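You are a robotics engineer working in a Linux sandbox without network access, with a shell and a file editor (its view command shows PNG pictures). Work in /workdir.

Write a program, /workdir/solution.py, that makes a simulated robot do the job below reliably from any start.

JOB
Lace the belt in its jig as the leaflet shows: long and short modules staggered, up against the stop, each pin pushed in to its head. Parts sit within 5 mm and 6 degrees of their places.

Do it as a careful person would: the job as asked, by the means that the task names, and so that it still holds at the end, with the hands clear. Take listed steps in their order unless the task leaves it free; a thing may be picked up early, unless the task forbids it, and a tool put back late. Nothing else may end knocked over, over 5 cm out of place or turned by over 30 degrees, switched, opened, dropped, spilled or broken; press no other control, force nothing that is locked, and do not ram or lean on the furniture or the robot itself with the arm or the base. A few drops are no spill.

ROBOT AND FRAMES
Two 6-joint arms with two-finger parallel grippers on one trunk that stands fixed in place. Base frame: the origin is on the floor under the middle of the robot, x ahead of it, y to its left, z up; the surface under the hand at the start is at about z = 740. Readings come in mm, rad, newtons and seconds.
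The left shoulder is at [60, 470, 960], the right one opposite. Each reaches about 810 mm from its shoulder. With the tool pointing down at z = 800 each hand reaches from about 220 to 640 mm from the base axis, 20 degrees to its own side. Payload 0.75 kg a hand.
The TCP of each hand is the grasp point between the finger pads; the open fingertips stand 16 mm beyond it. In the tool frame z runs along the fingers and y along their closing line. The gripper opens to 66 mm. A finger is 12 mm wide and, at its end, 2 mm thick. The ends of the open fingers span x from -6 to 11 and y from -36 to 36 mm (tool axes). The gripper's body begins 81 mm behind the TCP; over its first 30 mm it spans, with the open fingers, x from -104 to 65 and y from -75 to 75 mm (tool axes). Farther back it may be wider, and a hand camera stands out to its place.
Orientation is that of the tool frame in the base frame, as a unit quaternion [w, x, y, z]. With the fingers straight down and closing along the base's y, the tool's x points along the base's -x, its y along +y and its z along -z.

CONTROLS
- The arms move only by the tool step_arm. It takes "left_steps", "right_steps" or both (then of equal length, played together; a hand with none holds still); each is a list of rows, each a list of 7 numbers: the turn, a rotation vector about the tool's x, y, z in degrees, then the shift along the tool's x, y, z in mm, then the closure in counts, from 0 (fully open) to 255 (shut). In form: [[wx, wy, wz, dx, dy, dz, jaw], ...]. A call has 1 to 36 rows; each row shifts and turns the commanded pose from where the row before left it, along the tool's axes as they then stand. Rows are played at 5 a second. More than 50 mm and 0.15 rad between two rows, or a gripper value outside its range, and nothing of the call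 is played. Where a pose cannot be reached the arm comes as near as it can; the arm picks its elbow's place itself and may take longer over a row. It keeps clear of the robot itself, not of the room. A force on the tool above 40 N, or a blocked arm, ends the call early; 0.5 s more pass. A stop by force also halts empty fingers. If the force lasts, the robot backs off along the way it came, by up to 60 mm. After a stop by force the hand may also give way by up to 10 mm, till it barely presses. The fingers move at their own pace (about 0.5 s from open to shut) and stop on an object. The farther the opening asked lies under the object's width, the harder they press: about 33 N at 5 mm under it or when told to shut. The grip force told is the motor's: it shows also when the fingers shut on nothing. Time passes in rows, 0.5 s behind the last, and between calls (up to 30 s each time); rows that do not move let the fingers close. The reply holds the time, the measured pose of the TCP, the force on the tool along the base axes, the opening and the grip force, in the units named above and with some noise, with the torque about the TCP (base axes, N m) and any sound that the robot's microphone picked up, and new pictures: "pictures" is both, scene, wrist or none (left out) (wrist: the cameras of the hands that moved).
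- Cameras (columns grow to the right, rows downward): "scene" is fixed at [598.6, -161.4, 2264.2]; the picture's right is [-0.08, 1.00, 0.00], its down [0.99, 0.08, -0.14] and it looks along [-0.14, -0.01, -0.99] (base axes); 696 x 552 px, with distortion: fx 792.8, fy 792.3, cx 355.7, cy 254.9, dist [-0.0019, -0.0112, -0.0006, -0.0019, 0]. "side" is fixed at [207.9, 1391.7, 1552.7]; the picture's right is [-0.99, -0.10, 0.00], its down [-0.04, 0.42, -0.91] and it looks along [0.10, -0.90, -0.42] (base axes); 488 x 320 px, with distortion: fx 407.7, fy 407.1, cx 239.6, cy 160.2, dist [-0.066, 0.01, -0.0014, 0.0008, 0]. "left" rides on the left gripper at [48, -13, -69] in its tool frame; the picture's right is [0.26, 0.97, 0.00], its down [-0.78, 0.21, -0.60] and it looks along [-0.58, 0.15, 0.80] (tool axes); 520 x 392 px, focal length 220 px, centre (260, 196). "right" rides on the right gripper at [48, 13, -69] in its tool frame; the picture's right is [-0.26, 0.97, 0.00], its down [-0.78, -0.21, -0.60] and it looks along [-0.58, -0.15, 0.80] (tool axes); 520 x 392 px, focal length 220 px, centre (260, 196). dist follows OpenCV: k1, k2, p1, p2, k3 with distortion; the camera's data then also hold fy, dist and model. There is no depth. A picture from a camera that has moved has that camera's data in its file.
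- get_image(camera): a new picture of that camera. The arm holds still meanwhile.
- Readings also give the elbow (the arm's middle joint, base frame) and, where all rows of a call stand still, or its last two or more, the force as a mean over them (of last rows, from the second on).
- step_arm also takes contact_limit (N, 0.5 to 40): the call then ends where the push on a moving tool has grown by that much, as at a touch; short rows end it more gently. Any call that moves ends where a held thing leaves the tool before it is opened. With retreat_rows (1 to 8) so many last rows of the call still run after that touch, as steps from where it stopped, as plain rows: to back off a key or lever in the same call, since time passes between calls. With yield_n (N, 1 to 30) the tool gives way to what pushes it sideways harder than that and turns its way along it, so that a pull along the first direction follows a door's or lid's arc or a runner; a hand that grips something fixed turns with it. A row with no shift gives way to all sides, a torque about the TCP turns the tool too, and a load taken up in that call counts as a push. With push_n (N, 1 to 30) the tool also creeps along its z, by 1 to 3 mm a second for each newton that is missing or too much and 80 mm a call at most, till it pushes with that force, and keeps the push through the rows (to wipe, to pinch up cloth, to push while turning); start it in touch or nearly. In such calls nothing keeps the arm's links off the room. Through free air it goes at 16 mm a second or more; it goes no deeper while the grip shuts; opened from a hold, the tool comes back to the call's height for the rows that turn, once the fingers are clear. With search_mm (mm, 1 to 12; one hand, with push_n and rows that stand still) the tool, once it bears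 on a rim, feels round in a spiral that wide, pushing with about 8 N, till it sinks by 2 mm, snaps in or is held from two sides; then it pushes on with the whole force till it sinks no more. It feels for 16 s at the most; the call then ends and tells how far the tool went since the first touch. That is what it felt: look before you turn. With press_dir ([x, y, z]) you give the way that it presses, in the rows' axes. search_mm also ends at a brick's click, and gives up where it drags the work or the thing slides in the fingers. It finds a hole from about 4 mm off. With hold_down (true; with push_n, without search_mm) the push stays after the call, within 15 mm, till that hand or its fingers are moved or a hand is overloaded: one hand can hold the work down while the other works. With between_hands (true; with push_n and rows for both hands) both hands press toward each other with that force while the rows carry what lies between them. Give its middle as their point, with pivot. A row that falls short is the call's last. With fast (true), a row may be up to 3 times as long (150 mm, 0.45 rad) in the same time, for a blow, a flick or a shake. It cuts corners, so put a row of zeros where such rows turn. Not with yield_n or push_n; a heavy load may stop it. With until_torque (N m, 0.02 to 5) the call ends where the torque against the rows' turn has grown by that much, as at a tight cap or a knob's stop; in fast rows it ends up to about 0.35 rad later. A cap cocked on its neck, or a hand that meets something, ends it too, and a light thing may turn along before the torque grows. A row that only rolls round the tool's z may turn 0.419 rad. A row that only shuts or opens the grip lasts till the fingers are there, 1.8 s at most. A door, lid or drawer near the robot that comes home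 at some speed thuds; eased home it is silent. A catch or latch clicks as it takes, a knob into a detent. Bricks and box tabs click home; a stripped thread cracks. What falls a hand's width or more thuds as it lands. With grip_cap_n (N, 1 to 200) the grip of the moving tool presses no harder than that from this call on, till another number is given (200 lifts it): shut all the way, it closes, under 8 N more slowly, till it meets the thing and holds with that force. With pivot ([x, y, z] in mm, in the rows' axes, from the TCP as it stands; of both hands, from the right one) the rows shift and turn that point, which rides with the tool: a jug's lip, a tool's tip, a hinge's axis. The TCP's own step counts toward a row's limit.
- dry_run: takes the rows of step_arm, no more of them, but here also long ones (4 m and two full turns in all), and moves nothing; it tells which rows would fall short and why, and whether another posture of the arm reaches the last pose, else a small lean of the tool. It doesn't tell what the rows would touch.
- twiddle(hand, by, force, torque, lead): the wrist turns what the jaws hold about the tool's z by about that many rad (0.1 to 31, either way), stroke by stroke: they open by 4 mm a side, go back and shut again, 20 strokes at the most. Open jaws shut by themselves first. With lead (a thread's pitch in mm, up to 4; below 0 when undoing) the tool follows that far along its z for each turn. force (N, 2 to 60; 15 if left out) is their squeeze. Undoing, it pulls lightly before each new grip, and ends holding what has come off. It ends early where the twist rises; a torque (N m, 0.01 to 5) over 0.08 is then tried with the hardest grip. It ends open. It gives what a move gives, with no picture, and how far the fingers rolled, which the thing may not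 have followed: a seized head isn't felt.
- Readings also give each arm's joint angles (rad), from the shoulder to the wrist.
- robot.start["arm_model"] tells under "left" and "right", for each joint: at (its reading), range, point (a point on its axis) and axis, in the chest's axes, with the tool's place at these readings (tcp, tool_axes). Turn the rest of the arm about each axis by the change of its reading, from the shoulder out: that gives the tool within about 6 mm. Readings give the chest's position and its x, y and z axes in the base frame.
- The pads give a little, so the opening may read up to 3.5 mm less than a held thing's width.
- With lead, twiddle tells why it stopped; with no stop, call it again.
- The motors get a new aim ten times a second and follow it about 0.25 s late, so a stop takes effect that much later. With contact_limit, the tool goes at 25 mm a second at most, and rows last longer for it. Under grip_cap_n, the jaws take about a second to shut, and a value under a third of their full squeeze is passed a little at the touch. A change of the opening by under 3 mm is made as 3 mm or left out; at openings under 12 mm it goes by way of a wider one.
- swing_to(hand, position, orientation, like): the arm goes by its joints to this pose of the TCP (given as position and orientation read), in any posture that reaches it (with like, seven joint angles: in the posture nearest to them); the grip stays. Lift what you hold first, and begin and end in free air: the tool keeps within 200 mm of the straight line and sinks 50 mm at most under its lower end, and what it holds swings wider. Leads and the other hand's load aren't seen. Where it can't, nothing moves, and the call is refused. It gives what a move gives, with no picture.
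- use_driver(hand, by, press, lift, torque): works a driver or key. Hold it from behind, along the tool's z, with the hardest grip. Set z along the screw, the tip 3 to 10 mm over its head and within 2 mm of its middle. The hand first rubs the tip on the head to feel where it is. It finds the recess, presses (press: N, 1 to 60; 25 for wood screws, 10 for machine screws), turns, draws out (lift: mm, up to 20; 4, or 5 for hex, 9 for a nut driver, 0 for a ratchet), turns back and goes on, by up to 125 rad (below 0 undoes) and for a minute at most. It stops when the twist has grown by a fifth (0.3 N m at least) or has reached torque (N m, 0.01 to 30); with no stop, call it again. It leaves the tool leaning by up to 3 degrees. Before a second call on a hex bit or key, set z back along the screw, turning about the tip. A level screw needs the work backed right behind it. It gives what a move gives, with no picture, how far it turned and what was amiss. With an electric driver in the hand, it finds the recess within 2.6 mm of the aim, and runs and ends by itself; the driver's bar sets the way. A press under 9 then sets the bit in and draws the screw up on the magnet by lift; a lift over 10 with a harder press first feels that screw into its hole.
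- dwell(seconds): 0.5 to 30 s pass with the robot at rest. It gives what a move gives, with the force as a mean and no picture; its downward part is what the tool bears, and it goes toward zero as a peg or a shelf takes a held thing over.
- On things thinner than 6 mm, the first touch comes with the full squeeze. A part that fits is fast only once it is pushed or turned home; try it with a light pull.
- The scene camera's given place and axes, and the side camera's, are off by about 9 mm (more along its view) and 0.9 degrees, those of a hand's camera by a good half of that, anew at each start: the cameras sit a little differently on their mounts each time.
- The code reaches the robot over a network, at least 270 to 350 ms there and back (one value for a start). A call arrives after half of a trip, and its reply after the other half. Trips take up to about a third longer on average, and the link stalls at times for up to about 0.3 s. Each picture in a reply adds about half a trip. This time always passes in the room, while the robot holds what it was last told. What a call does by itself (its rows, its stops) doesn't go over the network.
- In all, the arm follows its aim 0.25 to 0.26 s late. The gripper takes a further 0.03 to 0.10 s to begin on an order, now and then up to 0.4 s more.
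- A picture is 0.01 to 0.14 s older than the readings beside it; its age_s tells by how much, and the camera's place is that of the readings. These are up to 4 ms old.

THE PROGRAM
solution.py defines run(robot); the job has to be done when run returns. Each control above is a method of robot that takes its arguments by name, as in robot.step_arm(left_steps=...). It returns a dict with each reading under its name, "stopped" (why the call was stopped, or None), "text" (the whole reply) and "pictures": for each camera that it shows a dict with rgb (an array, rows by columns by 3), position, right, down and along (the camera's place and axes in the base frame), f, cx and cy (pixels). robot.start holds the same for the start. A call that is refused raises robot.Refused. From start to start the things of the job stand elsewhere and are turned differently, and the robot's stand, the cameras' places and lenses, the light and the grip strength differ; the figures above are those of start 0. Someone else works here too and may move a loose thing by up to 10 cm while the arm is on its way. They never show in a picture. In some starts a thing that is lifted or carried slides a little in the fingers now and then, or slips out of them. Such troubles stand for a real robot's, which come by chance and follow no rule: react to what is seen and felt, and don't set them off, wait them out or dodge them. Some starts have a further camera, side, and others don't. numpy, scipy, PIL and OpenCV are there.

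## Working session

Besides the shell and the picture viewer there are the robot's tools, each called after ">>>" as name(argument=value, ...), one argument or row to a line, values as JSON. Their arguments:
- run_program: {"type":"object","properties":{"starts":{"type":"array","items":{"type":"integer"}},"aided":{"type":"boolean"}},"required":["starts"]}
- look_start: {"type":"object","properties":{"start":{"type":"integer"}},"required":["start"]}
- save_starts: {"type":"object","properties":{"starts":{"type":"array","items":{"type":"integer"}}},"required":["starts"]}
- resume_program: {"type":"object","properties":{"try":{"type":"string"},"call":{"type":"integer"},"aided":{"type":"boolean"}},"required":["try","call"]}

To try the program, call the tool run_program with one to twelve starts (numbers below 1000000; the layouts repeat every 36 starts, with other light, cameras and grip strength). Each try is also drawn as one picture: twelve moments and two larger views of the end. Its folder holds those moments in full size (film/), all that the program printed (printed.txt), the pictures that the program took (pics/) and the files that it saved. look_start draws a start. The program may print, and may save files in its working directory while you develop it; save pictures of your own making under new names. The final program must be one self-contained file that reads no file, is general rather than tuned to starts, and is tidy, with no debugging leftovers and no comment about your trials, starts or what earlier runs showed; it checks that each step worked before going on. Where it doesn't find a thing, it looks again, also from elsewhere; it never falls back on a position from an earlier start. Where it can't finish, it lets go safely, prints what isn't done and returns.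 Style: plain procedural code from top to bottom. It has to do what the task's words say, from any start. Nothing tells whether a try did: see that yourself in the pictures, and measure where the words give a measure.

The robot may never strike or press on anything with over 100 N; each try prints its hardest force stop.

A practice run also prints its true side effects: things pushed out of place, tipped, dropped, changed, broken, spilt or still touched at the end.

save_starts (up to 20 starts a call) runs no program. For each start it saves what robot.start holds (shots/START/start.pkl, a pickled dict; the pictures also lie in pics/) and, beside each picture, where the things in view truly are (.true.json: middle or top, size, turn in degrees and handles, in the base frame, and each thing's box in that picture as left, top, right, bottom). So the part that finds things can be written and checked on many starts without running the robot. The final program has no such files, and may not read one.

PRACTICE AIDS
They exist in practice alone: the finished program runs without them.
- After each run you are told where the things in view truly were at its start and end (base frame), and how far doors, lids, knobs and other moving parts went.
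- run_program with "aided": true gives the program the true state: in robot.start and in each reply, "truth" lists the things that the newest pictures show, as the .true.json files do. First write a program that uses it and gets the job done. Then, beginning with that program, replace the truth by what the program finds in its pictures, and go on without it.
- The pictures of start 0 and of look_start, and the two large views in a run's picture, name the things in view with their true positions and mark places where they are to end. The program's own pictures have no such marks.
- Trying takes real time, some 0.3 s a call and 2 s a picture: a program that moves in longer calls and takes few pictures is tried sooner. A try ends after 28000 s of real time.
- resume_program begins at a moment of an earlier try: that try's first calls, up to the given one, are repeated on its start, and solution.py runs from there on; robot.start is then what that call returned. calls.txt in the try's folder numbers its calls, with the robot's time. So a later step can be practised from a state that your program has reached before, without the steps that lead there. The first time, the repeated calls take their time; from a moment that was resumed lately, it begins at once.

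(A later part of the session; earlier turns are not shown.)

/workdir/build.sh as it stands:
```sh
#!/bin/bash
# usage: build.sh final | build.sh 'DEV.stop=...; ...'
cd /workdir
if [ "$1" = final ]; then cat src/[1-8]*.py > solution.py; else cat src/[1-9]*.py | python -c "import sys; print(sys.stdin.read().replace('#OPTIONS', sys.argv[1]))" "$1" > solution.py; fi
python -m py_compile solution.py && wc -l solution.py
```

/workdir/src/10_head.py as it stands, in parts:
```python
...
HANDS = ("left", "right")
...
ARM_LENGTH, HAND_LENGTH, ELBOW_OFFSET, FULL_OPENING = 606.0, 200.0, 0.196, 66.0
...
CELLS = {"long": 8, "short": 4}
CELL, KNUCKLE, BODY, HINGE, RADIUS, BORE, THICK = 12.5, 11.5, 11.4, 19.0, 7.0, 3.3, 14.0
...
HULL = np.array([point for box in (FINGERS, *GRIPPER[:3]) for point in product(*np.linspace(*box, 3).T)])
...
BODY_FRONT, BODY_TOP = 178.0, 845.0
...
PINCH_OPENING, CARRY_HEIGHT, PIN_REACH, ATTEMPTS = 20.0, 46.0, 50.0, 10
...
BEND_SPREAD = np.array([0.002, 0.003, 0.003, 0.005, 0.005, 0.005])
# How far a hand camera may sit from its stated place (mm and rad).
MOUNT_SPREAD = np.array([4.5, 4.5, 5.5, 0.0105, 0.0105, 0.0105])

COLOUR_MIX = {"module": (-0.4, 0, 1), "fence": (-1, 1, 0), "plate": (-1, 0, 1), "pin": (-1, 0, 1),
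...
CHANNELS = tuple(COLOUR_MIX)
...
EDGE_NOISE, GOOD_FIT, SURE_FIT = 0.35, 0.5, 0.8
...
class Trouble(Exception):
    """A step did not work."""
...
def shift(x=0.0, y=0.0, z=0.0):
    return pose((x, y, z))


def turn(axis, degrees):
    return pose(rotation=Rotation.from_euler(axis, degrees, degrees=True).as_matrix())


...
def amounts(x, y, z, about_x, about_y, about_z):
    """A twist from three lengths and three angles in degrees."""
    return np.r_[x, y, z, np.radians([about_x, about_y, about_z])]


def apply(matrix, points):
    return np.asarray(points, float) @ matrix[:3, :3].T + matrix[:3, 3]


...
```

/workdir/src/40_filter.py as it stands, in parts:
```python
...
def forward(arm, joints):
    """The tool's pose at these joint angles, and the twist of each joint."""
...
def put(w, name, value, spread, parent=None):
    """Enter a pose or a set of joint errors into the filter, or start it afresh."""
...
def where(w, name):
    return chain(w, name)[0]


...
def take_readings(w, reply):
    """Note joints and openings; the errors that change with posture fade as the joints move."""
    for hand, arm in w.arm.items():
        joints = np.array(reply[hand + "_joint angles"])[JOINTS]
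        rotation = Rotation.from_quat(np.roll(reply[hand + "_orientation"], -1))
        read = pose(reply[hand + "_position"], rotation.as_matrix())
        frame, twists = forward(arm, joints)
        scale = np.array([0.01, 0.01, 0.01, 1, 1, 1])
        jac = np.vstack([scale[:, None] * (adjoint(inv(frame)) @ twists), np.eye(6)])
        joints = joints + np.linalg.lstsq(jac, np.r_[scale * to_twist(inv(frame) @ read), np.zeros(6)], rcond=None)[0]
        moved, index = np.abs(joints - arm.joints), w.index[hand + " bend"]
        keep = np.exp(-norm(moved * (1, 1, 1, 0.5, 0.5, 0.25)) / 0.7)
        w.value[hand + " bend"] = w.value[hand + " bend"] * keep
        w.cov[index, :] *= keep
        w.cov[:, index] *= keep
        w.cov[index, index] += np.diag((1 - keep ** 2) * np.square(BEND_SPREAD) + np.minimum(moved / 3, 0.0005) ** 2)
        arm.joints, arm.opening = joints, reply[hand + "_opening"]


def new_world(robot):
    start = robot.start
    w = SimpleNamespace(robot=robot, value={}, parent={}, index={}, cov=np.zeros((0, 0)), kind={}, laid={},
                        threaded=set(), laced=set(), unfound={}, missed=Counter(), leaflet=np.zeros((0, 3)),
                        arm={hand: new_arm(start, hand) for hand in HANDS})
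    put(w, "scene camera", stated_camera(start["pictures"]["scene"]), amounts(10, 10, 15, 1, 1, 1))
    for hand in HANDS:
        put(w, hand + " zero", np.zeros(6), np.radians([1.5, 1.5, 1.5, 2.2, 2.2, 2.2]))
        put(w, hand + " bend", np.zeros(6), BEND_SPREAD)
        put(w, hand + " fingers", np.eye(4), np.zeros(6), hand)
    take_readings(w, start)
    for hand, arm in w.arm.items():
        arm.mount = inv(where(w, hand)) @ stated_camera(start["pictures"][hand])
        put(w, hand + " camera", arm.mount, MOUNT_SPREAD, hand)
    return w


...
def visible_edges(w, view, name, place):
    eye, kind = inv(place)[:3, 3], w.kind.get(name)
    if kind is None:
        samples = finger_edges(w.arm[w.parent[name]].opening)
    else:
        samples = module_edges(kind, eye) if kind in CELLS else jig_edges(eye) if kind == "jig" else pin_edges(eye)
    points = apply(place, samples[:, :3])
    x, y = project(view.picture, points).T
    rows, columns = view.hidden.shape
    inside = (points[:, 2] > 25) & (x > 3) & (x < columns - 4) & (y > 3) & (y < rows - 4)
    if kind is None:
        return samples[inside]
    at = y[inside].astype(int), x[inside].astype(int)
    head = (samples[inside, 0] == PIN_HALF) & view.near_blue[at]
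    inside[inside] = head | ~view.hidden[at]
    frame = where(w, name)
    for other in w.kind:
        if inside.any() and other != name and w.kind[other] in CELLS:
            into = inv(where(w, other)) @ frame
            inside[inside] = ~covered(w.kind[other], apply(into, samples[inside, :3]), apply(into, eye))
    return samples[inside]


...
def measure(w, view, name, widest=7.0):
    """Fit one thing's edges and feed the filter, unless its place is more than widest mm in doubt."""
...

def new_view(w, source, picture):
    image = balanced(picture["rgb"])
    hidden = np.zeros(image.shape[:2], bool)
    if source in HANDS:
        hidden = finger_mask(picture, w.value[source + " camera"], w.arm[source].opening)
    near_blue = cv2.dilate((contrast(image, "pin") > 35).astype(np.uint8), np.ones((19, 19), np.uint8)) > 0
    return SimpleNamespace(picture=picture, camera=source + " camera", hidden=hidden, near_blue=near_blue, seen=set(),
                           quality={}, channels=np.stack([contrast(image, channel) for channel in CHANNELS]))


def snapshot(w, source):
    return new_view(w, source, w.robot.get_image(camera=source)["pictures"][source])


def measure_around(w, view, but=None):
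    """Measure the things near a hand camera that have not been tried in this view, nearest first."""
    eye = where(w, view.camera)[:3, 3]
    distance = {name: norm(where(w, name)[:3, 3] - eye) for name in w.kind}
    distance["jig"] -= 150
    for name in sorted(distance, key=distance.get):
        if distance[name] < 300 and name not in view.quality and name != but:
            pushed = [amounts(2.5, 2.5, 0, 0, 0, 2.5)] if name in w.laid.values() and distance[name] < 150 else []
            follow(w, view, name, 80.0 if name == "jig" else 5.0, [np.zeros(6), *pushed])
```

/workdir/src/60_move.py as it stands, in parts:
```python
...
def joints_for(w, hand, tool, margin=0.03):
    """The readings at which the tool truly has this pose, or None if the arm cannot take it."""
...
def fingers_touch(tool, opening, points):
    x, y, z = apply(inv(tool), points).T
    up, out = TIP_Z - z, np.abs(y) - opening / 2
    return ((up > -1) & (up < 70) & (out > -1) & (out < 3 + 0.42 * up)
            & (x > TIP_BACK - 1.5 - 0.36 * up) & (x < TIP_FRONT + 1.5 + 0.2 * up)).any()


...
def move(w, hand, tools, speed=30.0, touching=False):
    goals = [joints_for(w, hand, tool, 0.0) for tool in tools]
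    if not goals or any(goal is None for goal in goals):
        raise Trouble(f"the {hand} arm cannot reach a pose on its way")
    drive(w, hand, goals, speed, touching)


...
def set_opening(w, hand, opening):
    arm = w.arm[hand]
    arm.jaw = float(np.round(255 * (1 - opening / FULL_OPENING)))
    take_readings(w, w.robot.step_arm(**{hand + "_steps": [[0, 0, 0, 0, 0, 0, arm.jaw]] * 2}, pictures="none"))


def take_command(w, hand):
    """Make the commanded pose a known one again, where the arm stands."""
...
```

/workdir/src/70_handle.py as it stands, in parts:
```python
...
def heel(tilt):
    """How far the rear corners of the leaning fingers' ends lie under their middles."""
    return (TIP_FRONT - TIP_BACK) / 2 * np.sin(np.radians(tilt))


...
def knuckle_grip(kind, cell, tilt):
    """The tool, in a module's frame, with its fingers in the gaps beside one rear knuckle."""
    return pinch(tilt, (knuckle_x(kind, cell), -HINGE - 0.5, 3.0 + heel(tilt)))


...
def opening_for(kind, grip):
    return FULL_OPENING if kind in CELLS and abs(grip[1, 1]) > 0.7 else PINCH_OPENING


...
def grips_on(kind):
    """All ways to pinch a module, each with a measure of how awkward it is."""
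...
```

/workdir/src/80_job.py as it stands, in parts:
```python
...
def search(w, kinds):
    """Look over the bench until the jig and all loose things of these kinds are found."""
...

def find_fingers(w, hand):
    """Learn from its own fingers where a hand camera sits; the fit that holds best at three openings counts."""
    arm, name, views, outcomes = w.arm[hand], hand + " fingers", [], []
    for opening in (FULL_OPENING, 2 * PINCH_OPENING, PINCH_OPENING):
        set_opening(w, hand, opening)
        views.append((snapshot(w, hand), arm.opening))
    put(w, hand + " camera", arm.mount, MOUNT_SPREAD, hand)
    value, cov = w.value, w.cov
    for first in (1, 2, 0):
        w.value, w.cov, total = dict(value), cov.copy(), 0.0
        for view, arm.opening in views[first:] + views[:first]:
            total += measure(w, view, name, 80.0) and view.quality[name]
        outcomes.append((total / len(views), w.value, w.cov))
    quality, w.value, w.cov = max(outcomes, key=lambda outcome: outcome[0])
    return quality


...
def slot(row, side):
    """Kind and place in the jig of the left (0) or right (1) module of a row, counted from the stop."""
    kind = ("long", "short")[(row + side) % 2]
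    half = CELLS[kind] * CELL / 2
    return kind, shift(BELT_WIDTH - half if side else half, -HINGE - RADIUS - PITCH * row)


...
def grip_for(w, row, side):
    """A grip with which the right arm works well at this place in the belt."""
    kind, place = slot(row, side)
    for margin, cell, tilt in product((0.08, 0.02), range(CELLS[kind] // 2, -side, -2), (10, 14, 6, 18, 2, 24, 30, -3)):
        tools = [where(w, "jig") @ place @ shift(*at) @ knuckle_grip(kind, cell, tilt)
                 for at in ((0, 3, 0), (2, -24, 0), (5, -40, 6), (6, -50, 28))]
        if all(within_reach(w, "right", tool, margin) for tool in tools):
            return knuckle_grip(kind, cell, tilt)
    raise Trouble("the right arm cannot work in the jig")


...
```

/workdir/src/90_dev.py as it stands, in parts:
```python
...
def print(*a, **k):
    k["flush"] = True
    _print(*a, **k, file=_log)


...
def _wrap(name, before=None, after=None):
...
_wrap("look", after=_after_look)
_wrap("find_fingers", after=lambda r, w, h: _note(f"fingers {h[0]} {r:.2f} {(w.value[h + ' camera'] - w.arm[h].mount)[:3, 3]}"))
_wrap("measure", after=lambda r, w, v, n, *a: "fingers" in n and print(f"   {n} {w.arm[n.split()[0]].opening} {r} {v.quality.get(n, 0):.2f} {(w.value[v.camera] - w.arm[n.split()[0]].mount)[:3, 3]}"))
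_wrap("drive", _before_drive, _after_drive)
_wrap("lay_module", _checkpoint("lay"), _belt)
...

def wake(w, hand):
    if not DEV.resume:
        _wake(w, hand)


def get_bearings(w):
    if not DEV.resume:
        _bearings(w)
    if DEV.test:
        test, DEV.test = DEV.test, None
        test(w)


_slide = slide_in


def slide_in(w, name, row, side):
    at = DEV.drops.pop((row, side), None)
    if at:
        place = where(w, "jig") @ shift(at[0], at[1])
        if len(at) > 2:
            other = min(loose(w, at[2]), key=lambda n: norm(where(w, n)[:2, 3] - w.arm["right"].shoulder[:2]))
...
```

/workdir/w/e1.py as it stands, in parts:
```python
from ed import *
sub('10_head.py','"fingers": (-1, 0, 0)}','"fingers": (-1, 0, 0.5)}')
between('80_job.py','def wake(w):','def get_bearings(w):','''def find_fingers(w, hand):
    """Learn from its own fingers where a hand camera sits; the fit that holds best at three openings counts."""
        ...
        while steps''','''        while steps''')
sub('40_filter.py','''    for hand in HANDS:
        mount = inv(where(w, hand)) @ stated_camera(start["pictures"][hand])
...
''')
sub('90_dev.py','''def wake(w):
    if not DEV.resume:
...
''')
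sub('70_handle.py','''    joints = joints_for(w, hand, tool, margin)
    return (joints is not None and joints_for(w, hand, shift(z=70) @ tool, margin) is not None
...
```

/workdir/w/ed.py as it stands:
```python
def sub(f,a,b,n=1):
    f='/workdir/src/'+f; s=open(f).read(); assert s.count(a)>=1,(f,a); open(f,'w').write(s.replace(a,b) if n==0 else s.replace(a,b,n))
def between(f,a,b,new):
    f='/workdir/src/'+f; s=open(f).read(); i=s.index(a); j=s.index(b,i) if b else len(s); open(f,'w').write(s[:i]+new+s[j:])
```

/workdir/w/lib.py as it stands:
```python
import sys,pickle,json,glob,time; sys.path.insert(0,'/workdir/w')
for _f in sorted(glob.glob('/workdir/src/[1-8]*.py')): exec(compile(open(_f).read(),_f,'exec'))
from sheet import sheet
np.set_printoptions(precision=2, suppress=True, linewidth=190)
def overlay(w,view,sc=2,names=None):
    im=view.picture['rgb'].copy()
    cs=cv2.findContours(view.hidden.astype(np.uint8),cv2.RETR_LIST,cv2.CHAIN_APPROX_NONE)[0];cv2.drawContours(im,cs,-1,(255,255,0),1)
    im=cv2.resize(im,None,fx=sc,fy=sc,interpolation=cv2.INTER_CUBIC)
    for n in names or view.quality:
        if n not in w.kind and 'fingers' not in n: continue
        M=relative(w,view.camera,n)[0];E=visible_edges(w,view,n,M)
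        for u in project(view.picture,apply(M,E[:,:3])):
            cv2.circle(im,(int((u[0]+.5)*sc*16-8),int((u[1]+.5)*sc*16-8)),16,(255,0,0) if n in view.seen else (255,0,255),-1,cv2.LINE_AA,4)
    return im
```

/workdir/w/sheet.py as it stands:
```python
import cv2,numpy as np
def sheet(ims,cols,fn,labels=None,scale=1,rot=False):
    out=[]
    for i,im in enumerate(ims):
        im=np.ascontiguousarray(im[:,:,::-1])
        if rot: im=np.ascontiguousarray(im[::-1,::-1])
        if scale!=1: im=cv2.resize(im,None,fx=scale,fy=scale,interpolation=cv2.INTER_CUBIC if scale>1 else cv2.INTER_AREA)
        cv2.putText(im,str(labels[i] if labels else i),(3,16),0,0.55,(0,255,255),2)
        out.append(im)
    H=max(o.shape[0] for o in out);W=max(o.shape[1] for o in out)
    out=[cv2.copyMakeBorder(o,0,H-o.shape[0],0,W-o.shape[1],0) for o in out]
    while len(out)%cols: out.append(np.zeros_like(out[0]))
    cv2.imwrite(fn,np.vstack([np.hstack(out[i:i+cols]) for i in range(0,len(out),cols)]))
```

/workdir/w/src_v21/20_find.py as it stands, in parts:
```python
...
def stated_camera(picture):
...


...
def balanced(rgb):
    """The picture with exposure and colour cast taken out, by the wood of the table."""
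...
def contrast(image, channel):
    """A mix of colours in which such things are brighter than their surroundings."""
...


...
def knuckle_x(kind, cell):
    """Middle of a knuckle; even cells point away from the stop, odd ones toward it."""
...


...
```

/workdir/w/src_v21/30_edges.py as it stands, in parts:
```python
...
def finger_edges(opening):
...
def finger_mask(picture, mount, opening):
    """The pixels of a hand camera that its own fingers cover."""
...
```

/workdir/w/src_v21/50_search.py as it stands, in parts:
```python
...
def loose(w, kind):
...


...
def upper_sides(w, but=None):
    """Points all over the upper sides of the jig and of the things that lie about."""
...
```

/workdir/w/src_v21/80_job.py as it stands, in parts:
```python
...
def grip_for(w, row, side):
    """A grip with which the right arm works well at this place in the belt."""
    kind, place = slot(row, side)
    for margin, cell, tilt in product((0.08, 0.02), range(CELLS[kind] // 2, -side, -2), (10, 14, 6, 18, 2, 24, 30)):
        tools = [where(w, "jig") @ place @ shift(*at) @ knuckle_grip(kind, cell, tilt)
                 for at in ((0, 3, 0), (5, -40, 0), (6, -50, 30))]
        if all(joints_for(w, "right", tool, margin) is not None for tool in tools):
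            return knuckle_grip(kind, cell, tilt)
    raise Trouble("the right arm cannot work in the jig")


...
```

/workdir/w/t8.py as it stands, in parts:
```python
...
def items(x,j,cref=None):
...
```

```bash
cd /workdir && grep "right fingers" runs/044_start5/log.txt; grep "right fingers" runs/044_start217/log.txt; grep "right fingers" runs/044_start55/log.txt; cat > w/q4.py <<'E'
from lib import *
ims=[cv2.imread(f)[...,::-1].copy() for s in (5,55,217) for f in sorted(glob.glob(f'/workdir/runs/044_start{s}/pics/0*_right.png'))[1:4]]
sheet(ims,3,'/workdir/w/a.png')
E
cd w; python q4.py
```

```text
   right fingers 40.0 True 0.92 [ 4.  -1.4 -5.5]
   right fingers 19.9 True 0.77 [ 4.  -1.2 -5.5]
   right fingers 66.1 True 0.91 [ 4.1 -1.1 -5.4]
   right fingers 19.9 True 0.78 [ 3.8 -1.2 -4.2]
   right fingers 66.1 True 0.91 [ 4.3 -1.1 -5.3]
   right fingers 40.0 True 0.91 [ 4.1 -1.2 -5.4]
   right fingers 66.1 True 0.91 [ 4.4 -1.  -5.2]
   right fingers 40.0 True 0.91 [ 4.2 -1.1 -5.4]
   right fingers 19.9 True 0.77 [ 4.1 -1.1 -5.4]
   right fingers 40.1 True 0.92 [-5.1 -1.   2.3]
   right fingers 20.1 True 0.64 [-5.1 -1.4  2.4]
   right fingers 66.0 True 0.92 [-5.2 -1.2  2.5]
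   right fingers 20.1 True 0.88 [-6.5 -4.2  6.9]
   right fingers 66.0 False 0.90 [-6.5 -4.2  6.9]
   right fingers 40.1 False 0.88 [-6.5 -4.2  6.9]
   right fingers 66.0 True 0.90 [-5.2 -0.7  2.7]
   right fingers 40.1 True 0.91 [-5.1 -0.7  2.7]
   right fingers 20.1 True 0.80 [-5.1 -0.6  2.6]
   right fingers 40.1 True 0.97 [-6.5  1.9  0.4]
   right fingers 19.9 True 0.92 [-6.4  1.5  0.4]
   right fingers 65.9 True 0.87 [-6.5  1.8  0.8]
   right fingers 19.9 True 0.92 [-6.1  0.8  0.4]
   right fingers 65.9 True 0.87 [-6.4  1.7  1. ]
   right fingers 40.1 True 0.97 [-6.4  1.8  0.8]
   right fingers 65.9 True 0.86 [-6.5  2.4  1.3]
   right fingers 40.1 True 0.95 [-6.5  2.3  1. ]
   right fingers 19.9 True 0.92 [-6.5  2.   0.8]
```

View /workdir/w/a.png

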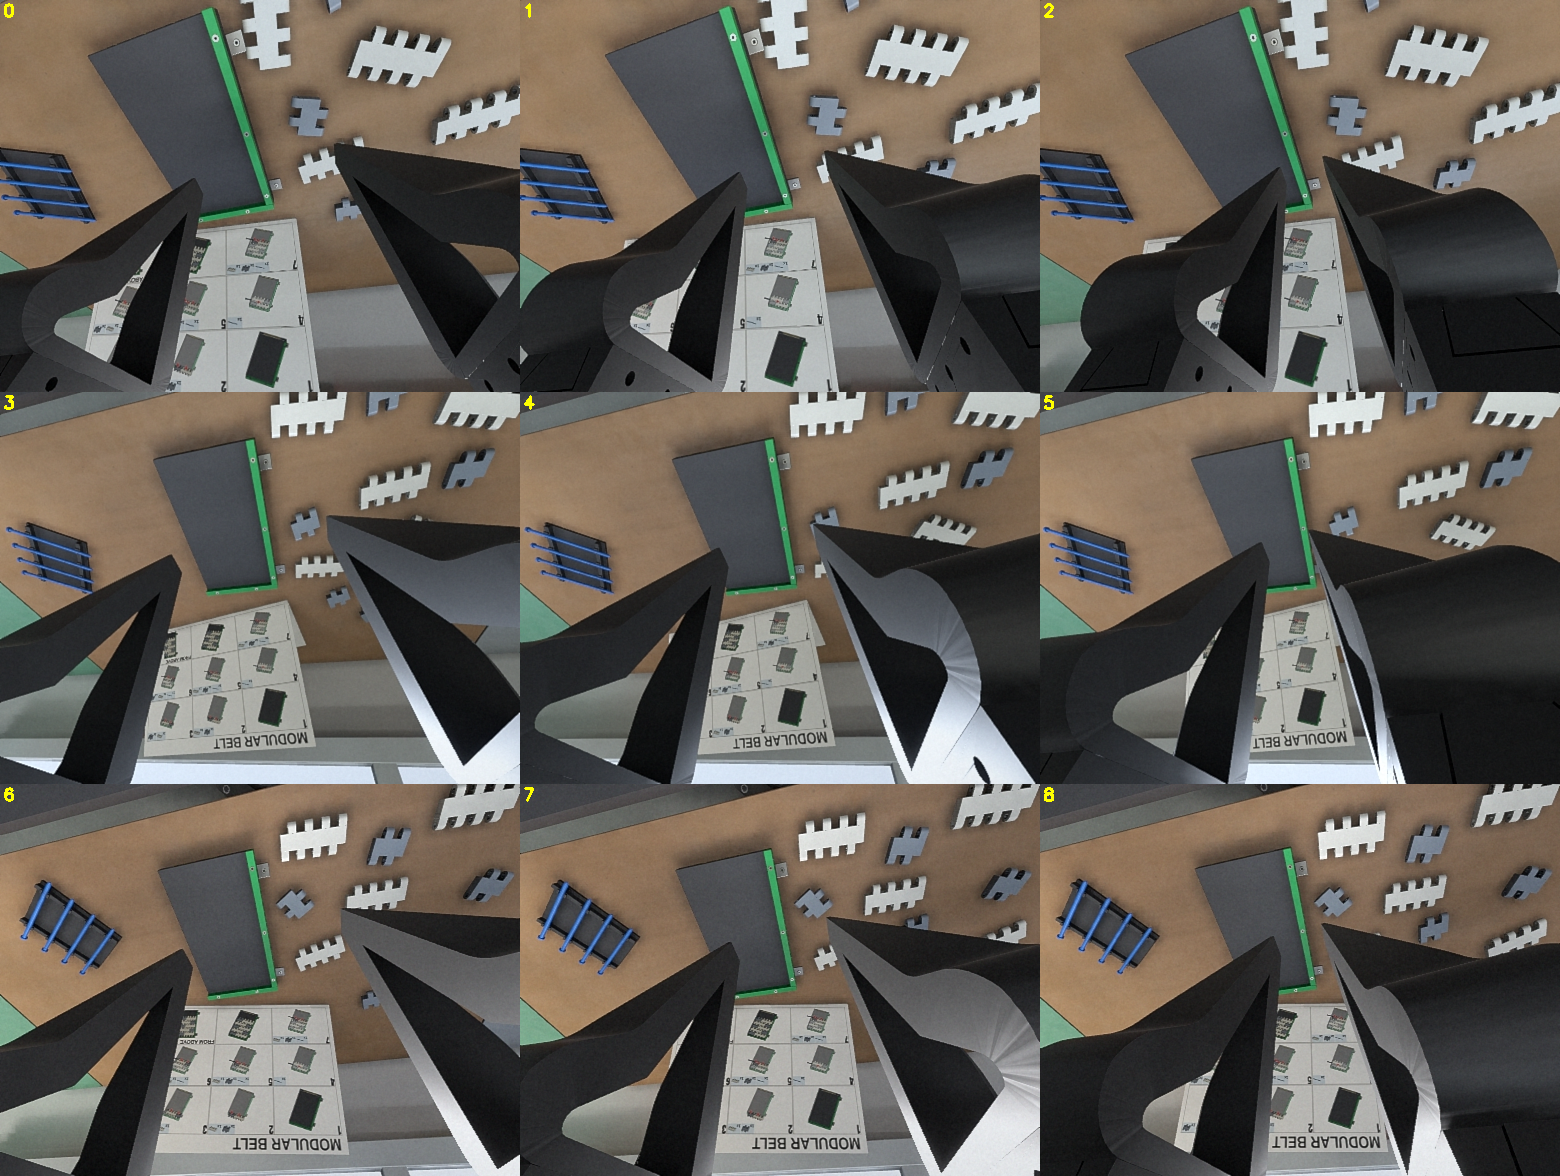

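```bash
cd /workdir/w && cat > e2.py <<'E'
from ed import *
between('80_job.py','def find_fingers(w, hand):','def get_bearings(w):','''def wake(w, hand):
    """Take over an arm and learn from its fingers where its camera sits; the fit that suits all views counts."""
    take_command(w, hand)
    arm, name, start, views, outcomes = w.arm[hand], hand + " fingers", where(w, hand), [], []
    for degrees, opening in product((50, 0), (FULL_OPENING, 2 * PINCH_OPENING, PINCH_OPENING)):
        if opening == FULL_OPENING:
            move(w, hand, [start @ turn("z", degrees * np.sign(arm.shoulder[1]))])
        set_opening(w, hand, opening)
        views.append(snapshot(w, hand))
    value, cov = w.value, w.cov
    for first in range(len(views)):
        w.value, w.cov = dict(value), cov.copy()
        fits = [measure(w, view, name, 80.0) and view.quality[name] for view in views[first:] + views[:first]]
        outcomes.append((np.mean(fits), w.value, w.cov))
    quality, w.value, w.cov = max(outcomes, key=lambda outcome: outcome[0])
    if quality < GOOD_FIT:
        w.value, w.cov = value, cov
        raise Trouble(f"the {hand} camera does not show its fingers clearly")


''')
sub('40_filter.py','''    for hand, arm in w.arm.items():
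        arm.mount = inv(where(w, hand)) @ stated_camera(start["pictures"][hand])
        put(w, hand + " camera", arm.mount, MOUNT_SPREAD, hand)
''','''    for hand in HANDS:
        mount = inv(where(w, hand)) @ stated_camera(start["pictures"][hand])
        put(w, hand + " camera", mount, amounts(4.5, 4.5, 5.5, 0.6, 0.6, 0.6), hand)
''')
sub('10_head.py','''# How far a hand camera may sit from its stated place (mm and rad).
MOUNT_SPREAD = np.array([4.5, 4.5, 5.5, 0.0105, 0.0105, 0.0105])
''','')
sub('40_filter.py','''finger_edges(w.arm[w.parent[name]].opening)''','''finger_edges(view.opening)''')
between('40_filter.py','def new_view(w, source, picture):','def measure_around(','''def new_view(w, source, picture):
    image = balanced(picture["rgb"])
    near_blue = cv2.dilate((contrast(image, "pin") > 35).astype(np.uint8), np.ones((19, 19), np.uint8)) > 0
    view = SimpleNamespace(picture=picture, camera=source + " camera", near_blue=near_blue, seen=set(), quality={},
                           channels=np.stack([contrast(image, channel) for channel in CHANNELS]),
                           hidden=np.zeros(image.shape[:2], bool))
    if source in HANDS:
        view.opening = w.arm[source].opening
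        view.hidden = finger_mask(picture, w.value[view.camera], view.opening)
    return view


def snapshot(w, source):
    return new_view(w, source, w.robot.get_image(camera=source)["pictures"][source])


''')
between('90_dev.py','_wrap("find_fingers"','_wrap("drive"','''_wrap("measure", after=lambda r, w, v, n, *a: "fingers" in n and print(f"   {n} {v.opening} {r} {v.quality.get(n, 0):.2f} {w.value[v.camera][:3, 3]}"))
''')
E
python e2.py && cd .. && ./build.sh 'DEV.shown=6'
```

```text
1976 solution.py
```

>>> run_program(
  starts=[217,224,55,226,227,228],
  aided=true,
)

```text
start 217: the program ran to its end; ended at 2408 s after 1127 calls; force stops 0; side effects: none; picture: runs/045_start217/film.png
truly, at the start (base frame, mm): long belt module middle [270.0, 239.0, 747.0], turned -94.0 degrees; short belt module middle [303.0, 122.0, 747.0], turned -103.0 degrees; long belt module middle [269.0, 6.0, 747.0], turned -93.0 degrees; short belt module middle [394.0, 299.0, 747.0], turned 70.0 degrees; hinge pin middle [289.0, -504.0, 759.0], turned -58.0 degrees; long belt module middle [379.0, 111.0, 747.0], turned 89.0 degrees; short belt module middle [365.0, -31.0, 747.0], turned 33.0 degrees; hinge pin middle [321.0, -484.0, 759.0], turned -58.0 degrees; long belt module middle [509.0, 320.0, 747.0], turned -69.0 degrees; short belt module middle [451.0, 155.0, 747.0], turned -83.0 degrees; hinge pin middle [353.0, -464.0, 759.0], turned -58.0 degrees; long belt module middle [476.0, 10.0, 747.0], turned -77.0 degrees; short belt module middle [624.0, 132.0, 747.0], turned 98.0 degrees; hinge pin middle [386.0, -443.0, 759.0], turned -58.0 degrees
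truly, at the end (base frame, mm): long belt module middle [391.0, -199.0, 765.0], turned 91.0 degrees; short belt module middle [467.0, -124.0, 765.0], turned 90.0 degrees; long belt module middle [504.0, -149.0, 765.0], turned 90.0 degrees; short belt module middle [394.0, 299.0, 747.0], turned 70.0 degrees; hinge pin middle [290.0, -504.0, 759.0], turned -58.0 degrees; long belt module middle [429.0, -149.0, 765.0], turned 90.0 degrees; short belt module middle [504.0, -224.0, 765.0], turned 90.0 degrees; hinge pin middle [410.0, -176.0, 764.0], turned -90.0 degrees; long belt module middle [381.0, 20.0, 747.0], turned -60.0 degrees; short belt module middle [429.0, -224.0, 765.0], turned -90.0 degrees; hinge pin middle [448.0, -177.0, 764.0], turned -90.0 degrees; long belt module middle [467.0, -199.0, 765.0], turned -90.0 degrees; short belt module middle [391.0, -124.0, 765.0], turned 90.0 degrees; hinge pin middle [486.0, -177.0, 764.0], turned -90.0 degrees; pin rest middle [336.0, -471.0, 750.0], turned -58.0 degrees; belt leaflet middle [688.0, -194.0, 873.0], turned -99.0 degrees
NOTES
  c626 MISHAP no long module was found within reach
  c708 MISHAP no long module was found within reach
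  c748 MISHAP SLIP ['long 1', None] z [763]
  c754 MISHAP long 1 lies otherwise than expected
  c784 MISHAP SLIP ['long 1', None] z [785]
  c859 MISHAP no long module was found within reach
  11
OUTS {0: [106.0, 52.6, 3.8], 1: [105.8, 50.8, 4.0], 2: [104.8, 48.0, 4.0]}
END calls 1127 pics 299 real 1632s cpu 190s laid 8 laced 3 zero [ -9.2 -11.5  15.4  33.  -11.9 -73.6] [-10.   -0.9  -0.   11.3  14.4  11.9]

start 224: the program ran to its end; ended at 2803 s after 1277 calls; force stops 0; side effects: none; picture: runs/045_start224/film.png
truly, at the start (base frame, mm): long belt module middle [264.0, 39.0, 747.0], turned -95.0 degrees; short belt module middle [302.0, -80.0, 747.0], turned -113.0 degrees; long belt module middle [258.0, -207.0, 747.0], turned -88.0 degrees; short belt module middle [460.0, 53.0, 747.0], turned -123.0 degrees; hinge pin middle [251.0, -735.0, 759.0], turned -110.0 degrees; long belt module middle [400.0, -70.0, 747.0], turned -87.0 degrees; short belt module middle [330.0, -214.0, 747.0], turned -171.0 degrees; hinge pin middle [286.0, -748.0, 759.0], turned -110.0 degrees; long belt module middle [596.0, 15.0, 747.0], turned -125.0 degrees; short belt module middle [489.0, -89.0, 747.0], turned -58.0 degrees; hinge pin middle [322.0, -761.0, 759.0], turned -110.0 degrees; long belt module middle [459.0, -185.0, 747.0], turned 177.0 degrees; short belt module middle [589.0, -213.0, 747.0], turned -22.0 degrees; hinge pin middle [358.0, -774.0, 759.0], turned -110.0 degrees; belt leaflet middle [753.0, -320.0, 873.0], turned -91.0 degrees
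truly, at the end (base frame, mm): long belt module middle [391.0, -399.0, 765.0], turned 91.0 degrees; short belt module middle [466.0, -324.0, 765.0], turned 90.0 degrees; long belt module middle [504.0, -349.0, 765.0], turned 90.0 degrees; short belt module middle [460.0, 53.0, 747.0], turned -123.0 degrees; hinge pin middle [251.0, -734.0, 759.0], turned -110.0 degrees; long belt module middle [429.0, -350.0, 765.0], turned 90.0 degrees; short belt module middle [504.0, -424.0, 765.0], turned -90.0 degrees; hinge pin middle [410.0, -376.0, 764.0], turned -90.0 degrees; long belt module middle [463.0, -67.0, 747.0], turned -121.0 degrees; short belt module middle [429.0, -424.0, 765.0], turned -90.0 degrees; hinge pin middle [448.0, -377.0, 764.0], turned -90.0 degrees; long belt module middle [466.0, -399.0, 765.0], turned -90.0 degrees; short belt module middle [391.0, -324.0, 765.0], turned 90.0 degrees; hinge pin middle [485.0, -376.0, 764.0], turned -90.0 degrees; belt leaflet middle [753.0, -320.0, 873.0], turned -91.0 degrees
NOTES
  c129 MISHAP SLIP [None, 'long 5'] z [781]
  c343 MISHAP short 4 is not where it was
  c363 MISHAP SLIP [None, 'short 4'] z [788]
  c561 MISHAP no long module was found within reach
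  c643 MISHAP no long module was found within reach
  c703 MISHAP SLIP [None, 'long 2'] z [778]
  14
OUTS {0: [104.2, 50.0, 4.0], 1: [105.4, 50.0, 4.0], 2: [103.8, 48.2, 3.8]}
END calls 1277 pics 334 real 1884s cpu 353s laid 8 laced 3 zero [ 12.6  -1.7  -0.2  12.8 -19.5 -12.2] [ -3.9 -33.   53.7  14.5 -32.8  23. ]

start 55: the program ran to its end; ended at 1907 s after 788 calls; force stops 0; side effects: none; picture: runs/045_start55/film.png
truly, at the start (base frame, mm): long belt module middle [279.0, 216.0, 747.0], turned -104.0 degrees; short belt module middle [241.0, 94.0, 747.0], turned -86.0 degrees; long belt module middle [249.0, -11.0, 747.0], turned -96.0 degrees; short belt module middle [362.0, 228.0, 747.0], turned -93.0 degrees; hinge pin middle [369.0, -532.0, 759.0], turned -123.0 degrees; long belt module middle [370.0, 122.0, 747.0], turned 95.0 degrees; short belt module middle [413.0, -21.0, 747.0], turned -78.0 degrees; hinge pin middle [401.0, -552.0, 759.0], turned -123.0 degrees; long belt module middle [464.0, 194.0, 747.0], turned -116.0 degrees; short belt module middle [666.0, 129.0, 747.0], turned -59.0 degrees; hinge pin middle [433.0, -573.0, 759.0], turned -123.0 degrees; long belt module middle [512.0, 5.0, 747.0], turned -94.0 degrees; short belt module middle [605.0, 47.0, 747.0], turned 107.0 degrees; hinge pin middle [465.0, -594.0, 759.0], turned -123.0 degrees
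truly, at the end (base frame, mm): long belt module middle [391.0, -199.0, 765.0], turned 90.0 degrees; short belt module middle [466.0, -124.0, 765.0], turned 90.0 degrees; long belt module middle [504.0, -149.0, 765.0], turned 90.0 degrees; short belt module middle [391.0, -124.0, 765.0], turned -90.0 degrees; hinge pin middle [410.0, -177.0, 764.0], turned -90.0 degrees; long belt module middle [429.0, -149.0, 765.0], turned 90.0 degrees; short belt module middle [504.0, -224.0, 765.0], turned -90.0 degrees; hinge pin middle [448.0, -177.0, 764.0], turned -90.0 degrees; long belt module middle [353.0, -149.0, 765.0], turned -90.0 degrees; short belt module middle [353.0, -224.0, 765.0], turned -89.0 degrees; hinge pin middle [372.0, -176.0, 764.0], turned -90.0 degrees; long belt module middle [466.0, -199.0, 765.0], turned -90.0 degrees; short belt module middle [429.0, -224.0, 765.0], turned 90.0 degrees; hinge pin middle [485.0, -176.0, 764.0], turned -90.0 degrees; pin rest middle [421.0, -561.0, 750.0], turned -123.0 degrees; belt leaflet middle [737.0, -260.0, 873.0], turned -79.0 degrees
NOTES
  c119 MISHAP short 3 lies otherwise than expected
  1
OUTS {0: [105.8, 51.2, 3.8, 5.0, 3.8], 1: [105.2, 49.6, 3.8, 4.2], 2: [105.2, 48.6, 3.8, 4.4], 3: [104.6, 48.6, 3.8, 3.8]}
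END calls 788 pics 194 real 1338s cpu 84s laid 10 laced 4 zero [ 24.4   6.6  -6.7 -60.2   5.5 -64.6] [  6.2  24.2 -36.7 -49.6  71.3  -3.7]

start 226: the program ran to its end; ended at 2858 s after 1313 calls; force stops 0; side effects: none; picture: runs/045_start226/film.png
truly, at the start (base frame, mm): long belt module middle [290.0, 265.0, 747.0], turned 86.0 degrees; short belt module middle [258.0, 147.0, 747.0], turned -99.0 degrees; long belt module middle [275.0, 13.0, 747.0], turned -168.0 degrees; short belt module middle [474.0, 268.0, 747.0], turned -37.0 degrees; hinge pin middle [298.0, -444.0, 759.0], turned -79.0 degrees; long belt module middle [366.0, 126.0, 747.0], turned -75.0 degrees; short belt module middle [442.0, -10.0, 747.0], turned -66.0 degrees; hinge pin middle [335.0, -437.0, 759.0], turned -79.0 degrees; long belt module middle [565.0, 279.0, 747.0], turned -106.0 degrees; short belt module middle [462.0, 116.0, 747.0], turned -76.0 degrees; hinge pin middle [372.0, -430.0, 759.0], turned -79.0 degrees; long belt module middle [598.0, -32.0, 747.0], turned -91.0 degrees; short belt module middle [569.0, 174.0, 747.0], turned 158.0 degrees; hinge pin middle [410.0, -423.0, 759.0], turned -79.0 degrees
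truly, at the end (base frame, mm): long belt module middle [390.0, -199.0, 765.0], turned -90.0 degrees; short belt module middle [467.0, -124.0, 765.0], turned 90.0 degrees; long belt module middle [504.0, -149.0, 765.0], turned 90.0 degrees; short belt module middle [474.0, 268.0, 747.0], turned -37.0 degrees; hinge pin middle [299.0, -444.0, 759.0], turned -79.0 degrees; long belt module middle [466.0, -199.0, 765.0], turned -90.0 degrees; short belt module middle [504.0, -224.0, 765.0], turned -90.0 degrees; hinge pin middle [410.0, -176.0, 764.0], turned -90.0 degrees; long belt module middle [383.0, 20.0, 747.0], turned -90.0 degrees; short belt module middle [428.0, -224.0, 765.0], turned -90.0 degrees; hinge pin middle [447.0, -177.0, 764.0], turned -90.0 degrees; long belt module middle [429.0, -149.0, 765.0], turned -90.0 degrees; short belt module middle [391.0, -124.0, 765.0], turned 90.0 degrees; hinge pin middle [485.0, -177.0, 764.0], turned -90.0 degrees; pin rest middle [354.0, -431.0, 750.0], turned -79.0 degrees; belt leaflet middle [751.0, -177.0, 873.0], turned -93.0 degrees
NOTES
  c479 MISHAP SLIP ['long 3', None] z [785]
  c485 MISHAP long 3 lies otherwise than expected
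  c684 MISHAP no long module was found within reach
  c722 MISHAP SLIP ['long 1', None] z [783]
  c738 MISHAP SLIP [None, 'long 1'] z [779]
  c818 MISHAP no long module was found within reach
  13
OUTS {0: [107.6, 52.4, 3.8], 1: [106.4, 52.4, 3.8], 2: [106.2, 48.0, 3.8]}
END calls 1313 pics 351 real 1883s cpu 222s laid 8 laced 3 zero [ 14.1  -2.6   2.2 -20.9 -18.9  24. ] [  7.6  12.2 -11.4 -47.   21.5  53.6]

start 227: the program ran to its end; ended at 1817 s after 791 calls; force stops 0; side effects: none; picture: runs/045_start227/film.png
truly, at the start (base frame, mm): long belt module middle [347.0, 194.0, 747.0], turned -110.0 degrees; short belt module middle [360.0, 83.0, 747.0], turned -63.0 degrees; long belt module middle [316.0, -29.0, 747.0], turned -82.0 degrees; short belt module middle [462.0, 218.0, 747.0], turned -39.0 degrees; hinge pin middle [330.0, -519.0, 759.0], turned -56.0 degrees; long belt module middle [444.0, 73.0, 747.0], turned -89.0 degrees; short belt module middle [475.0, -32.0, 747.0], turned -167.0 degrees; hinge pin middle [362.0, -498.0, 759.0], turned -56.0 degrees; long belt module middle [564.0, 264.0, 747.0], turned 66.0 degrees; short belt module middle [515.0, 65.0, 747.0], turned -93.0 degrees; hinge pin middle [393.0, -477.0, 759.0], turned -56.0 degrees; long belt module middle [578.0, -20.0, 747.0], turned -14.0 degrees; short belt module middle [577.0, 146.0, 747.0], turned 89.0 degrees; hinge pin middle [425.0, -456.0, 759.0], turned -56.0 degrees; pin rest middle [375.0, -485.0, 750.0], turned -56.0 degrees
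truly, at the end (base frame, mm): long belt module middle [441.0, -249.0, 765.0], turned -90.0 degrees; short belt module middle [516.0, -174.0, 765.0], turned -90.0 degrees; long belt module middle [554.0, -199.0, 765.0], turned 90.0 degrees; short belt module middle [441.0, -174.0, 765.0], turned -90.0 degrees; hinge pin middle [422.0, -226.0, 764.0], turned -90.0 degrees; long belt module middle [516.0, -249.0, 765.0], turned -90.0 degrees; short belt module middle [554.0, -274.0, 765.0], turned 90.0 degrees; hinge pin middle [460.0, -226.0, 764.0], turned -90.0 degrees; long belt module middle [403.0, -199.0, 765.0], turned 90.0 degrees; short belt module middle [479.0, -274.0, 765.0], turned -90.0 degrees; hinge pin middle [498.0, -227.0, 764.0], turned -90.0 degrees; long belt module middle [479.0, -199.0, 765.0], turned -90.0 degrees; short belt module middle [403.0, -274.0, 765.0], turned 91.0 degrees; hinge pin middle [535.0, -227.0, 764.0], turned -90.0 degrees; pin rest middle [377.0, -484.0, 750.0], turned -56.0 degrees; belt leaflet middle [772.0, -312.0, 873.0], turned -74.0 degrees
NOTES
  c489 MISHAP SLIP [None, 'long 3'] z [788]
  c495 MISHAP long 3 lies otherwise than expected
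  c584 MISHAP long 1 lies otherwise than expected
  c635 tamp (4, 0) [ 0.5 -1.   0.2 -0.1 -0.  -0.3]
  4
OUTS {0: [105.2, 50.4, 3.8, 4.0], 1: [104.2, 47.2, 3.4, 3.8], 2: [103.4, 47.6, 3.6, 4.8, 3.6], 3: [104.6, 48.4, 3.4, 3.6]}
END calls 791 pics 188 real 1342s cpu 90s laid 10 laced 4 zero [-1.3 -0.9  1.3 -7.5 21.6 24.1] [  1.5   8.6 -15.1  -2.9  29.4  28.5]

start 228: the program ran to its end; ended at 2729 s after 1279 calls; force stops 0; side effects: none; picture: runs/045_start228/film.png
truly, at the start (base frame, mm): long belt module middle [243.0, 122.0, 747.0], turned -90.0 degrees; short belt module middle [258.0, 3.0, 747.0], turned -79.0 degrees; long belt module middle [283.0, -95.0, 747.0], turned -88.0 degrees; short belt module middle [361.0, 218.0, 747.0], turned 105.0 degrees; hinge pin middle [378.0, -550.0, 759.0], turned -61.0 degrees; long belt module middle [363.0, 21.0, 747.0], turned -98.0 degrees; short belt module middle [374.0, -139.0, 747.0], turned -140.0 degrees; hinge pin middle [411.0, -532.0, 759.0], turned -61.0 degrees; long belt module middle [458.0, 128.0, 747.0], turned 108.0 degrees; short belt module middle [456.0, 23.0, 747.0], turned -84.0 degrees; hinge pin middle [445.0, -513.0, 759.0], turned -61.0 degrees; long belt module middle [469.0, -88.0, 747.0], turned -89.0 degrees; short belt module middle [597.0, -111.0, 747.0], turned 113.0 degrees; hinge pin middle [478.0, -494.0, 759.0], turned -61.0 degrees; pin rest middle [426.0, -520.0, 750.0], turned -61.0 degrees; belt leaflet middle [770.0, -338.0, 873.0], turned -87.0 degrees
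truly, at the end (base frame, mm): long belt module middle [390.0, -299.0, 765.0], turned 90.0 degrees; short belt module middle [467.0, -224.0, 765.0], turned 90.0 degrees; long belt module middle [504.0, -249.0, 765.0], turned 90.0 degrees; short belt module middle [361.0, 218.0, 747.0], turned 105.0 degrees; hinge pin middle [379.0, -550.0, 759.0], turned -61.0 degrees; long belt module middle [428.0, -249.0, 765.0], turned -91.0 degrees; short belt module middle [504.0, -324.0, 765.0], turned -90.0 degrees; hinge pin middle [409.0, -276.0, 764.0], turned -90.0 degrees; long belt module middle [369.0, 37.0, 747.0], turned 120.0 degrees; short belt module middle [428.0, -324.0, 765.0], turned -90.0 degrees; hinge pin middle [447.0, -277.0, 764.0], turned -90.0 degrees; long belt module middle [467.0, -299.0, 765.0], turned -90.0 degrees; short belt module middle [391.0, -224.0, 765.0], turned 90.0 degrees; hinge pin middle [486.0, -276.0, 764.0], turned -90.0 degrees; pin rest middle [426.0, -520.0, 750.0], turned -61.0 degrees; belt leaflet middle [770.0, -338.0, 873.0], turned -87.0 degrees
NOTES
  c538 MISHAP no long module was found within reach
  c624 MISHAP no long module was found within reach
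  c705 MISHAP no long module was found within reach
  c786 MISHAP no long module was found within reach
  c868 MISHAP no long module was found within reach
  c951 MISHAP no long module was found within reach
  11
OUTS {0: [106.0, 49.6, 3.8], 1: [109.8, 49.4, 3.8], 2: [105.8, 48.6, 3.8]}
END calls 1279 pics 349 real 1856s cpu 300s laid 8 laced 3 zero [  0.9  -6.9   7.4  35.2  13.7 -12.8] [ 16.5 -24.   38.8  -3.9 -14.4 -19.1]
```

```bash
cd /workdir && grep -n "== lay (4, 0)" runs/045_start2{17,24,26,28}/log.txt | awk -F: '!s[$1]++'; cat > w/q5.py <<'E'
from lib import *
import re
def load(run,call):
    st=pickle.load(open(f'/workdir/runs/{run}/state_{call}.pkl','rb'))[0]; return SimpleNamespace(**st)
def room(w,tool):
    j=joints_for(w,'right',tool,0.0)
    if j is None: return -99
    x,_,z=apply(forward(w.arm['right'],j)[0],HULL).T
    return np.maximum(x-BODY_FRONT,z-BODY_TOP).min()
for s in (217,224,226,228,55):
    run=f'045_start{s}'
    call=int(re.search(r'== lay \(4, 0\) call (\d+)',open(f'/workdir/runs/{run}/log.txt').read()).group(1))
    w=load(run,call)
    for side in (0,1):
        g=grip_for(w,4,side); print(s,call,side,'tilt',np.degrees(np.arcsin(g[1,2])).round(0),apply(g,(0,0,16)))
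    kind,place=slot(4,0)
    for tilt in (10,6,2,0,-3):
        print('   ',tilt,np.round([room(w,where(w,'jig')@place@shift(*at)@knuckle_grip(kind,4,tilt)) for at in ((0,3,0),(0,-18.5,1.5),(2,-24,0),(2.5,-22.5,3),(5,-32,9),(5,-40,6),(6,-48,28))]))
    n=loose(w,'long')[0]; pts=upper_sides(w)
    print('   touch',[(t,bool(fingers_touch(where(w,n)@knuckle_grip('long',4,t),20,pts))) for t in (10,6,2,0,-3)])
E
cd w; python q5.py
```

```text
runs/045_start217/log.txt:279:== lay (4, 0) call 550 t=0 cpu=62
runs/045_start224/log.txt:265:== lay (4, 0) call 479 t=0 cpu=50
runs/045_start226/log.txt:302:== lay (4, 0) call 605 t=0 cpu=74
runs/045_start228/log.txt:251:== lay (4, 0) call 462 t=0 cpu=53
217 550 0 tilt 2.0 [  6.25 -21.3    3.11]
217 550 1 tilt 2.0 [  6.25 -21.3    3.11]
    10 [31. 14.  8. 10.  1. -3. 19.]
    6 [38. 19. 14. 16.  8.  4. 27.]
    2 [46. 26. 20. 22. 15. 12. 34.]
    0 [50. 29. 23. 25. 18. 15. 37.]
    -3 [55. 34. 28. 30. 23. 20. 42.]
   touch [(10, False), (6, False), (2, True), (0, True), (-3, True)]
224 479 0 tilt 2.0 [  6.25 -21.3    3.11]
224 479 1 tilt 2.0 [  6.25 -21.3    3.11]
    10 [34. 17. 11. 13.  3.  0. 22.]
    6 [42. 22. 17. 18. 11.  8. 30.]
    2 [49. 28. 23. 24. 19. 16. 38.]
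    0 [53. 32. 26. 28. 23. 20. 42.]
    -3 [58. 37. 31. 33. 28. 25. 47.]
   touch [(10, False), (6, False), (2, True), (0, True), (-3, True)]
226 605 0 tilt 2.0 [  6.25 -21.3    3.11]
226 605 1 tilt 2.0 [  6.25 -21.3    3.11]
    10 [35. 17. 12. 14.  4.  0. 22.]
    6 [43. 23. 18. 19. 12.  8. 31.]
    2 [50. 29. 24. 25. 19. 16. 38.]
    0 [54. 33. 27. 29. 23. 20. 42.]
    -3 [59. 38. 32. 34. 29. 26. 48.]
   touch [(10, False), (6, False), (2, True), (0, True), (-3, True)]
228 462 0 tilt 2.0 [  6.25 -21.3    3.11]
228 462 1 tilt 2.0 [  6.25 -21.3    3.11]
    10 [30. 12.  7.  8.  1. -2. 20.]
    6 [37. 18. 13. 14.  8.  5. 27.]
    2 [45. 25. 19. 21. 15. 12. 34.]
    0 [49. 28. 22. 24. 19. 16. 38.]
    -3 [55. 33. 28. 29. 24. 21. 43.]
   touch [(10, False), (6, False), (2, True), (0, True), (-3, True)]
55 600 0 tilt 6.0 [  6.25 -21.29   3.32]
55 600 1 tilt 2.0 [  6.25 -21.3    3.11]
    10 [32. 14.  8.  9.  5.  2. 24.]
    6 [39. 19. 14. 15. 13. 10. 32.]
    2 [47. 26. 20. 22. 21. 18. 40.]
    0 [51. 29. 24. 25. 25. 22. 44.]
    -3 [56. 35. 29. 31. 30. 27. 49.]
   touch [(10, False), (6, False), (2, True), (0, True), (-3, True)]
```

```bash
cd /workdir/w && cat > e3.py <<'E'
from ed import *
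sub('70_handle.py','''(knuckle_x(kind, cell), -HINGE - 0.5, 3.0 + heel(tilt)))''','''(knuckle_x(kind, cell), -HINGE - 0.5 - 0.15 * max(10 - tilt, 0), 3.0 + heel(tilt)))''')
sub('80_job.py','(10, 14, 6, 18, 2, 24, 30, -3)','(10, 14, 6, 18, 2, 24, 30)')
sub('80_job.py','((0, 3, 0), (2, -24, 0), (5, -40, 6), (6, -50, 28))','((0, 3, 0), (2, -24, 0), (5, -35, 6), (6, -50, 28))')
E
python e3.py; cat > q6.py <<'E'
from lib import *
for kind in CELLS:
    w=SimpleNamespace(kind={'m':kind},parent={'m':None},value={'m':np.eye(4)},index={'m':slice(0,6)},cov=np.eye(6))
    pts=upper_sides(w)
    for cell in range(0,CELLS[kind],2):
        print(kind,cell,[(t,int(any(fingers_touch(shift(z=z)@knuckle_grip(kind,cell,t),20,pts) for z in (0,5,10)))) for t in (0,2,6,10,14,18,24,30,41)])
    print(kind,'usable',sum(not any(fingers_touch(shift(z=z)@g,opening_for(kind,g),pts) for z in (0,5,10)) for c,g in grips_on(kind)),len(grips_on(kind)))
E
python q6.py; cd ..; ls runs/045_start224/state_*; ls runs/045_start228/state_* | tr '\n' ' '
```

```text
long 0 [(0, 0), (2, 0), (6, 0), (10, 0), (14, 0), (18, 0), (24, 0), (30, 0), (41, 0)]
long 2 [(0, 0), (2, 0), (6, 0), (10, 0), (14, 0), (18, 0), (24, 0), (30, 0), (41, 0)]
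long 4 [(0, 0), (2, 0), (6, 0), (10, 0), (14, 0), (18, 0), (24, 0), (30, 0), (41, 0)]
long 6 [(0, 0), (2, 0), (6, 0), (10, 0), (14, 0), (18, 0), (24, 0), (30, 0), (41, 0)]
long usable 111 180
short 0 [(0, 0), (2, 0), (6, 0), (10, 0), (14, 0), (18, 0), (24, 0), (30, 0), (41, 0)]
short 2 [(0, 0), (2, 0), (6, 0), (10, 0), (14, 0), (18, 0), (24, 0), (30, 0), (41, 0)]
short usable 83 120
runs/045_start224/state_1014.pkl
runs/045_start224/state_1099.pkl
runs/045_start224/state_115.pkl
runs/045_start224/state_1189.pkl
runs/045_start224/state_131.pkl
runs/045_start224/state_156.pkl
runs/045_start224/state_216.pkl
runs/045_start224/state_245.pkl
runs/045_start224/state_272.pkl
runs/045_start224/state_337.pkl
runs/045_start224/state_344.pkl
runs/045_start224/state_365.pkl
runs/045_start224/state_392.pkl
runs/045_start224/state_418.pkl
runs/045_start224/state_42.pkl
runs/045_start224/state_479.pkl
runs/045_start224/state_562.pkl
runs/045_start224/state_644.pkl
runs/045_start224/state_67.pkl
runs/045_start224/state_705.pkl
runs/045_start224/state_788.pkl
runs/045_start224/state_846.pkl
runs/045_start224/state_89.pkl
runs/045_start224/state_927.pkl
runs/045_start228/state_1035.pkl runs/045_start228/state_1116.pkl runs/045_start228/state_119.pkl runs/045_start228/state_1197.pkl runs/045_start228/state_144.pkl runs/045_start228/state_204.pkl runs/045_start228/state_232.pkl runs/045_start228/state_263.pkl runs/045_start228/state_322.pkl runs/045_start228/state_352.pkl runs/045_start228/state_402.pkl runs/045_start228/state_43.pkl runs/045_start228/state_462.pkl runs/045_start228/state_539.pkl runs/045_start228/state_625.pkl runs/045_start228/state_67.pkl runs/045_start228/state_706.pkl runs/045_start228/state_787.pkl runs/045_start228/state_869.pkl runs/045_start228/state_90.pkl runs/045_start228/state_952.pkl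 
```

```bash
cd /workdir && ./build.sh 'DEV.shown=6'
```

```text
1976 solution.py
```

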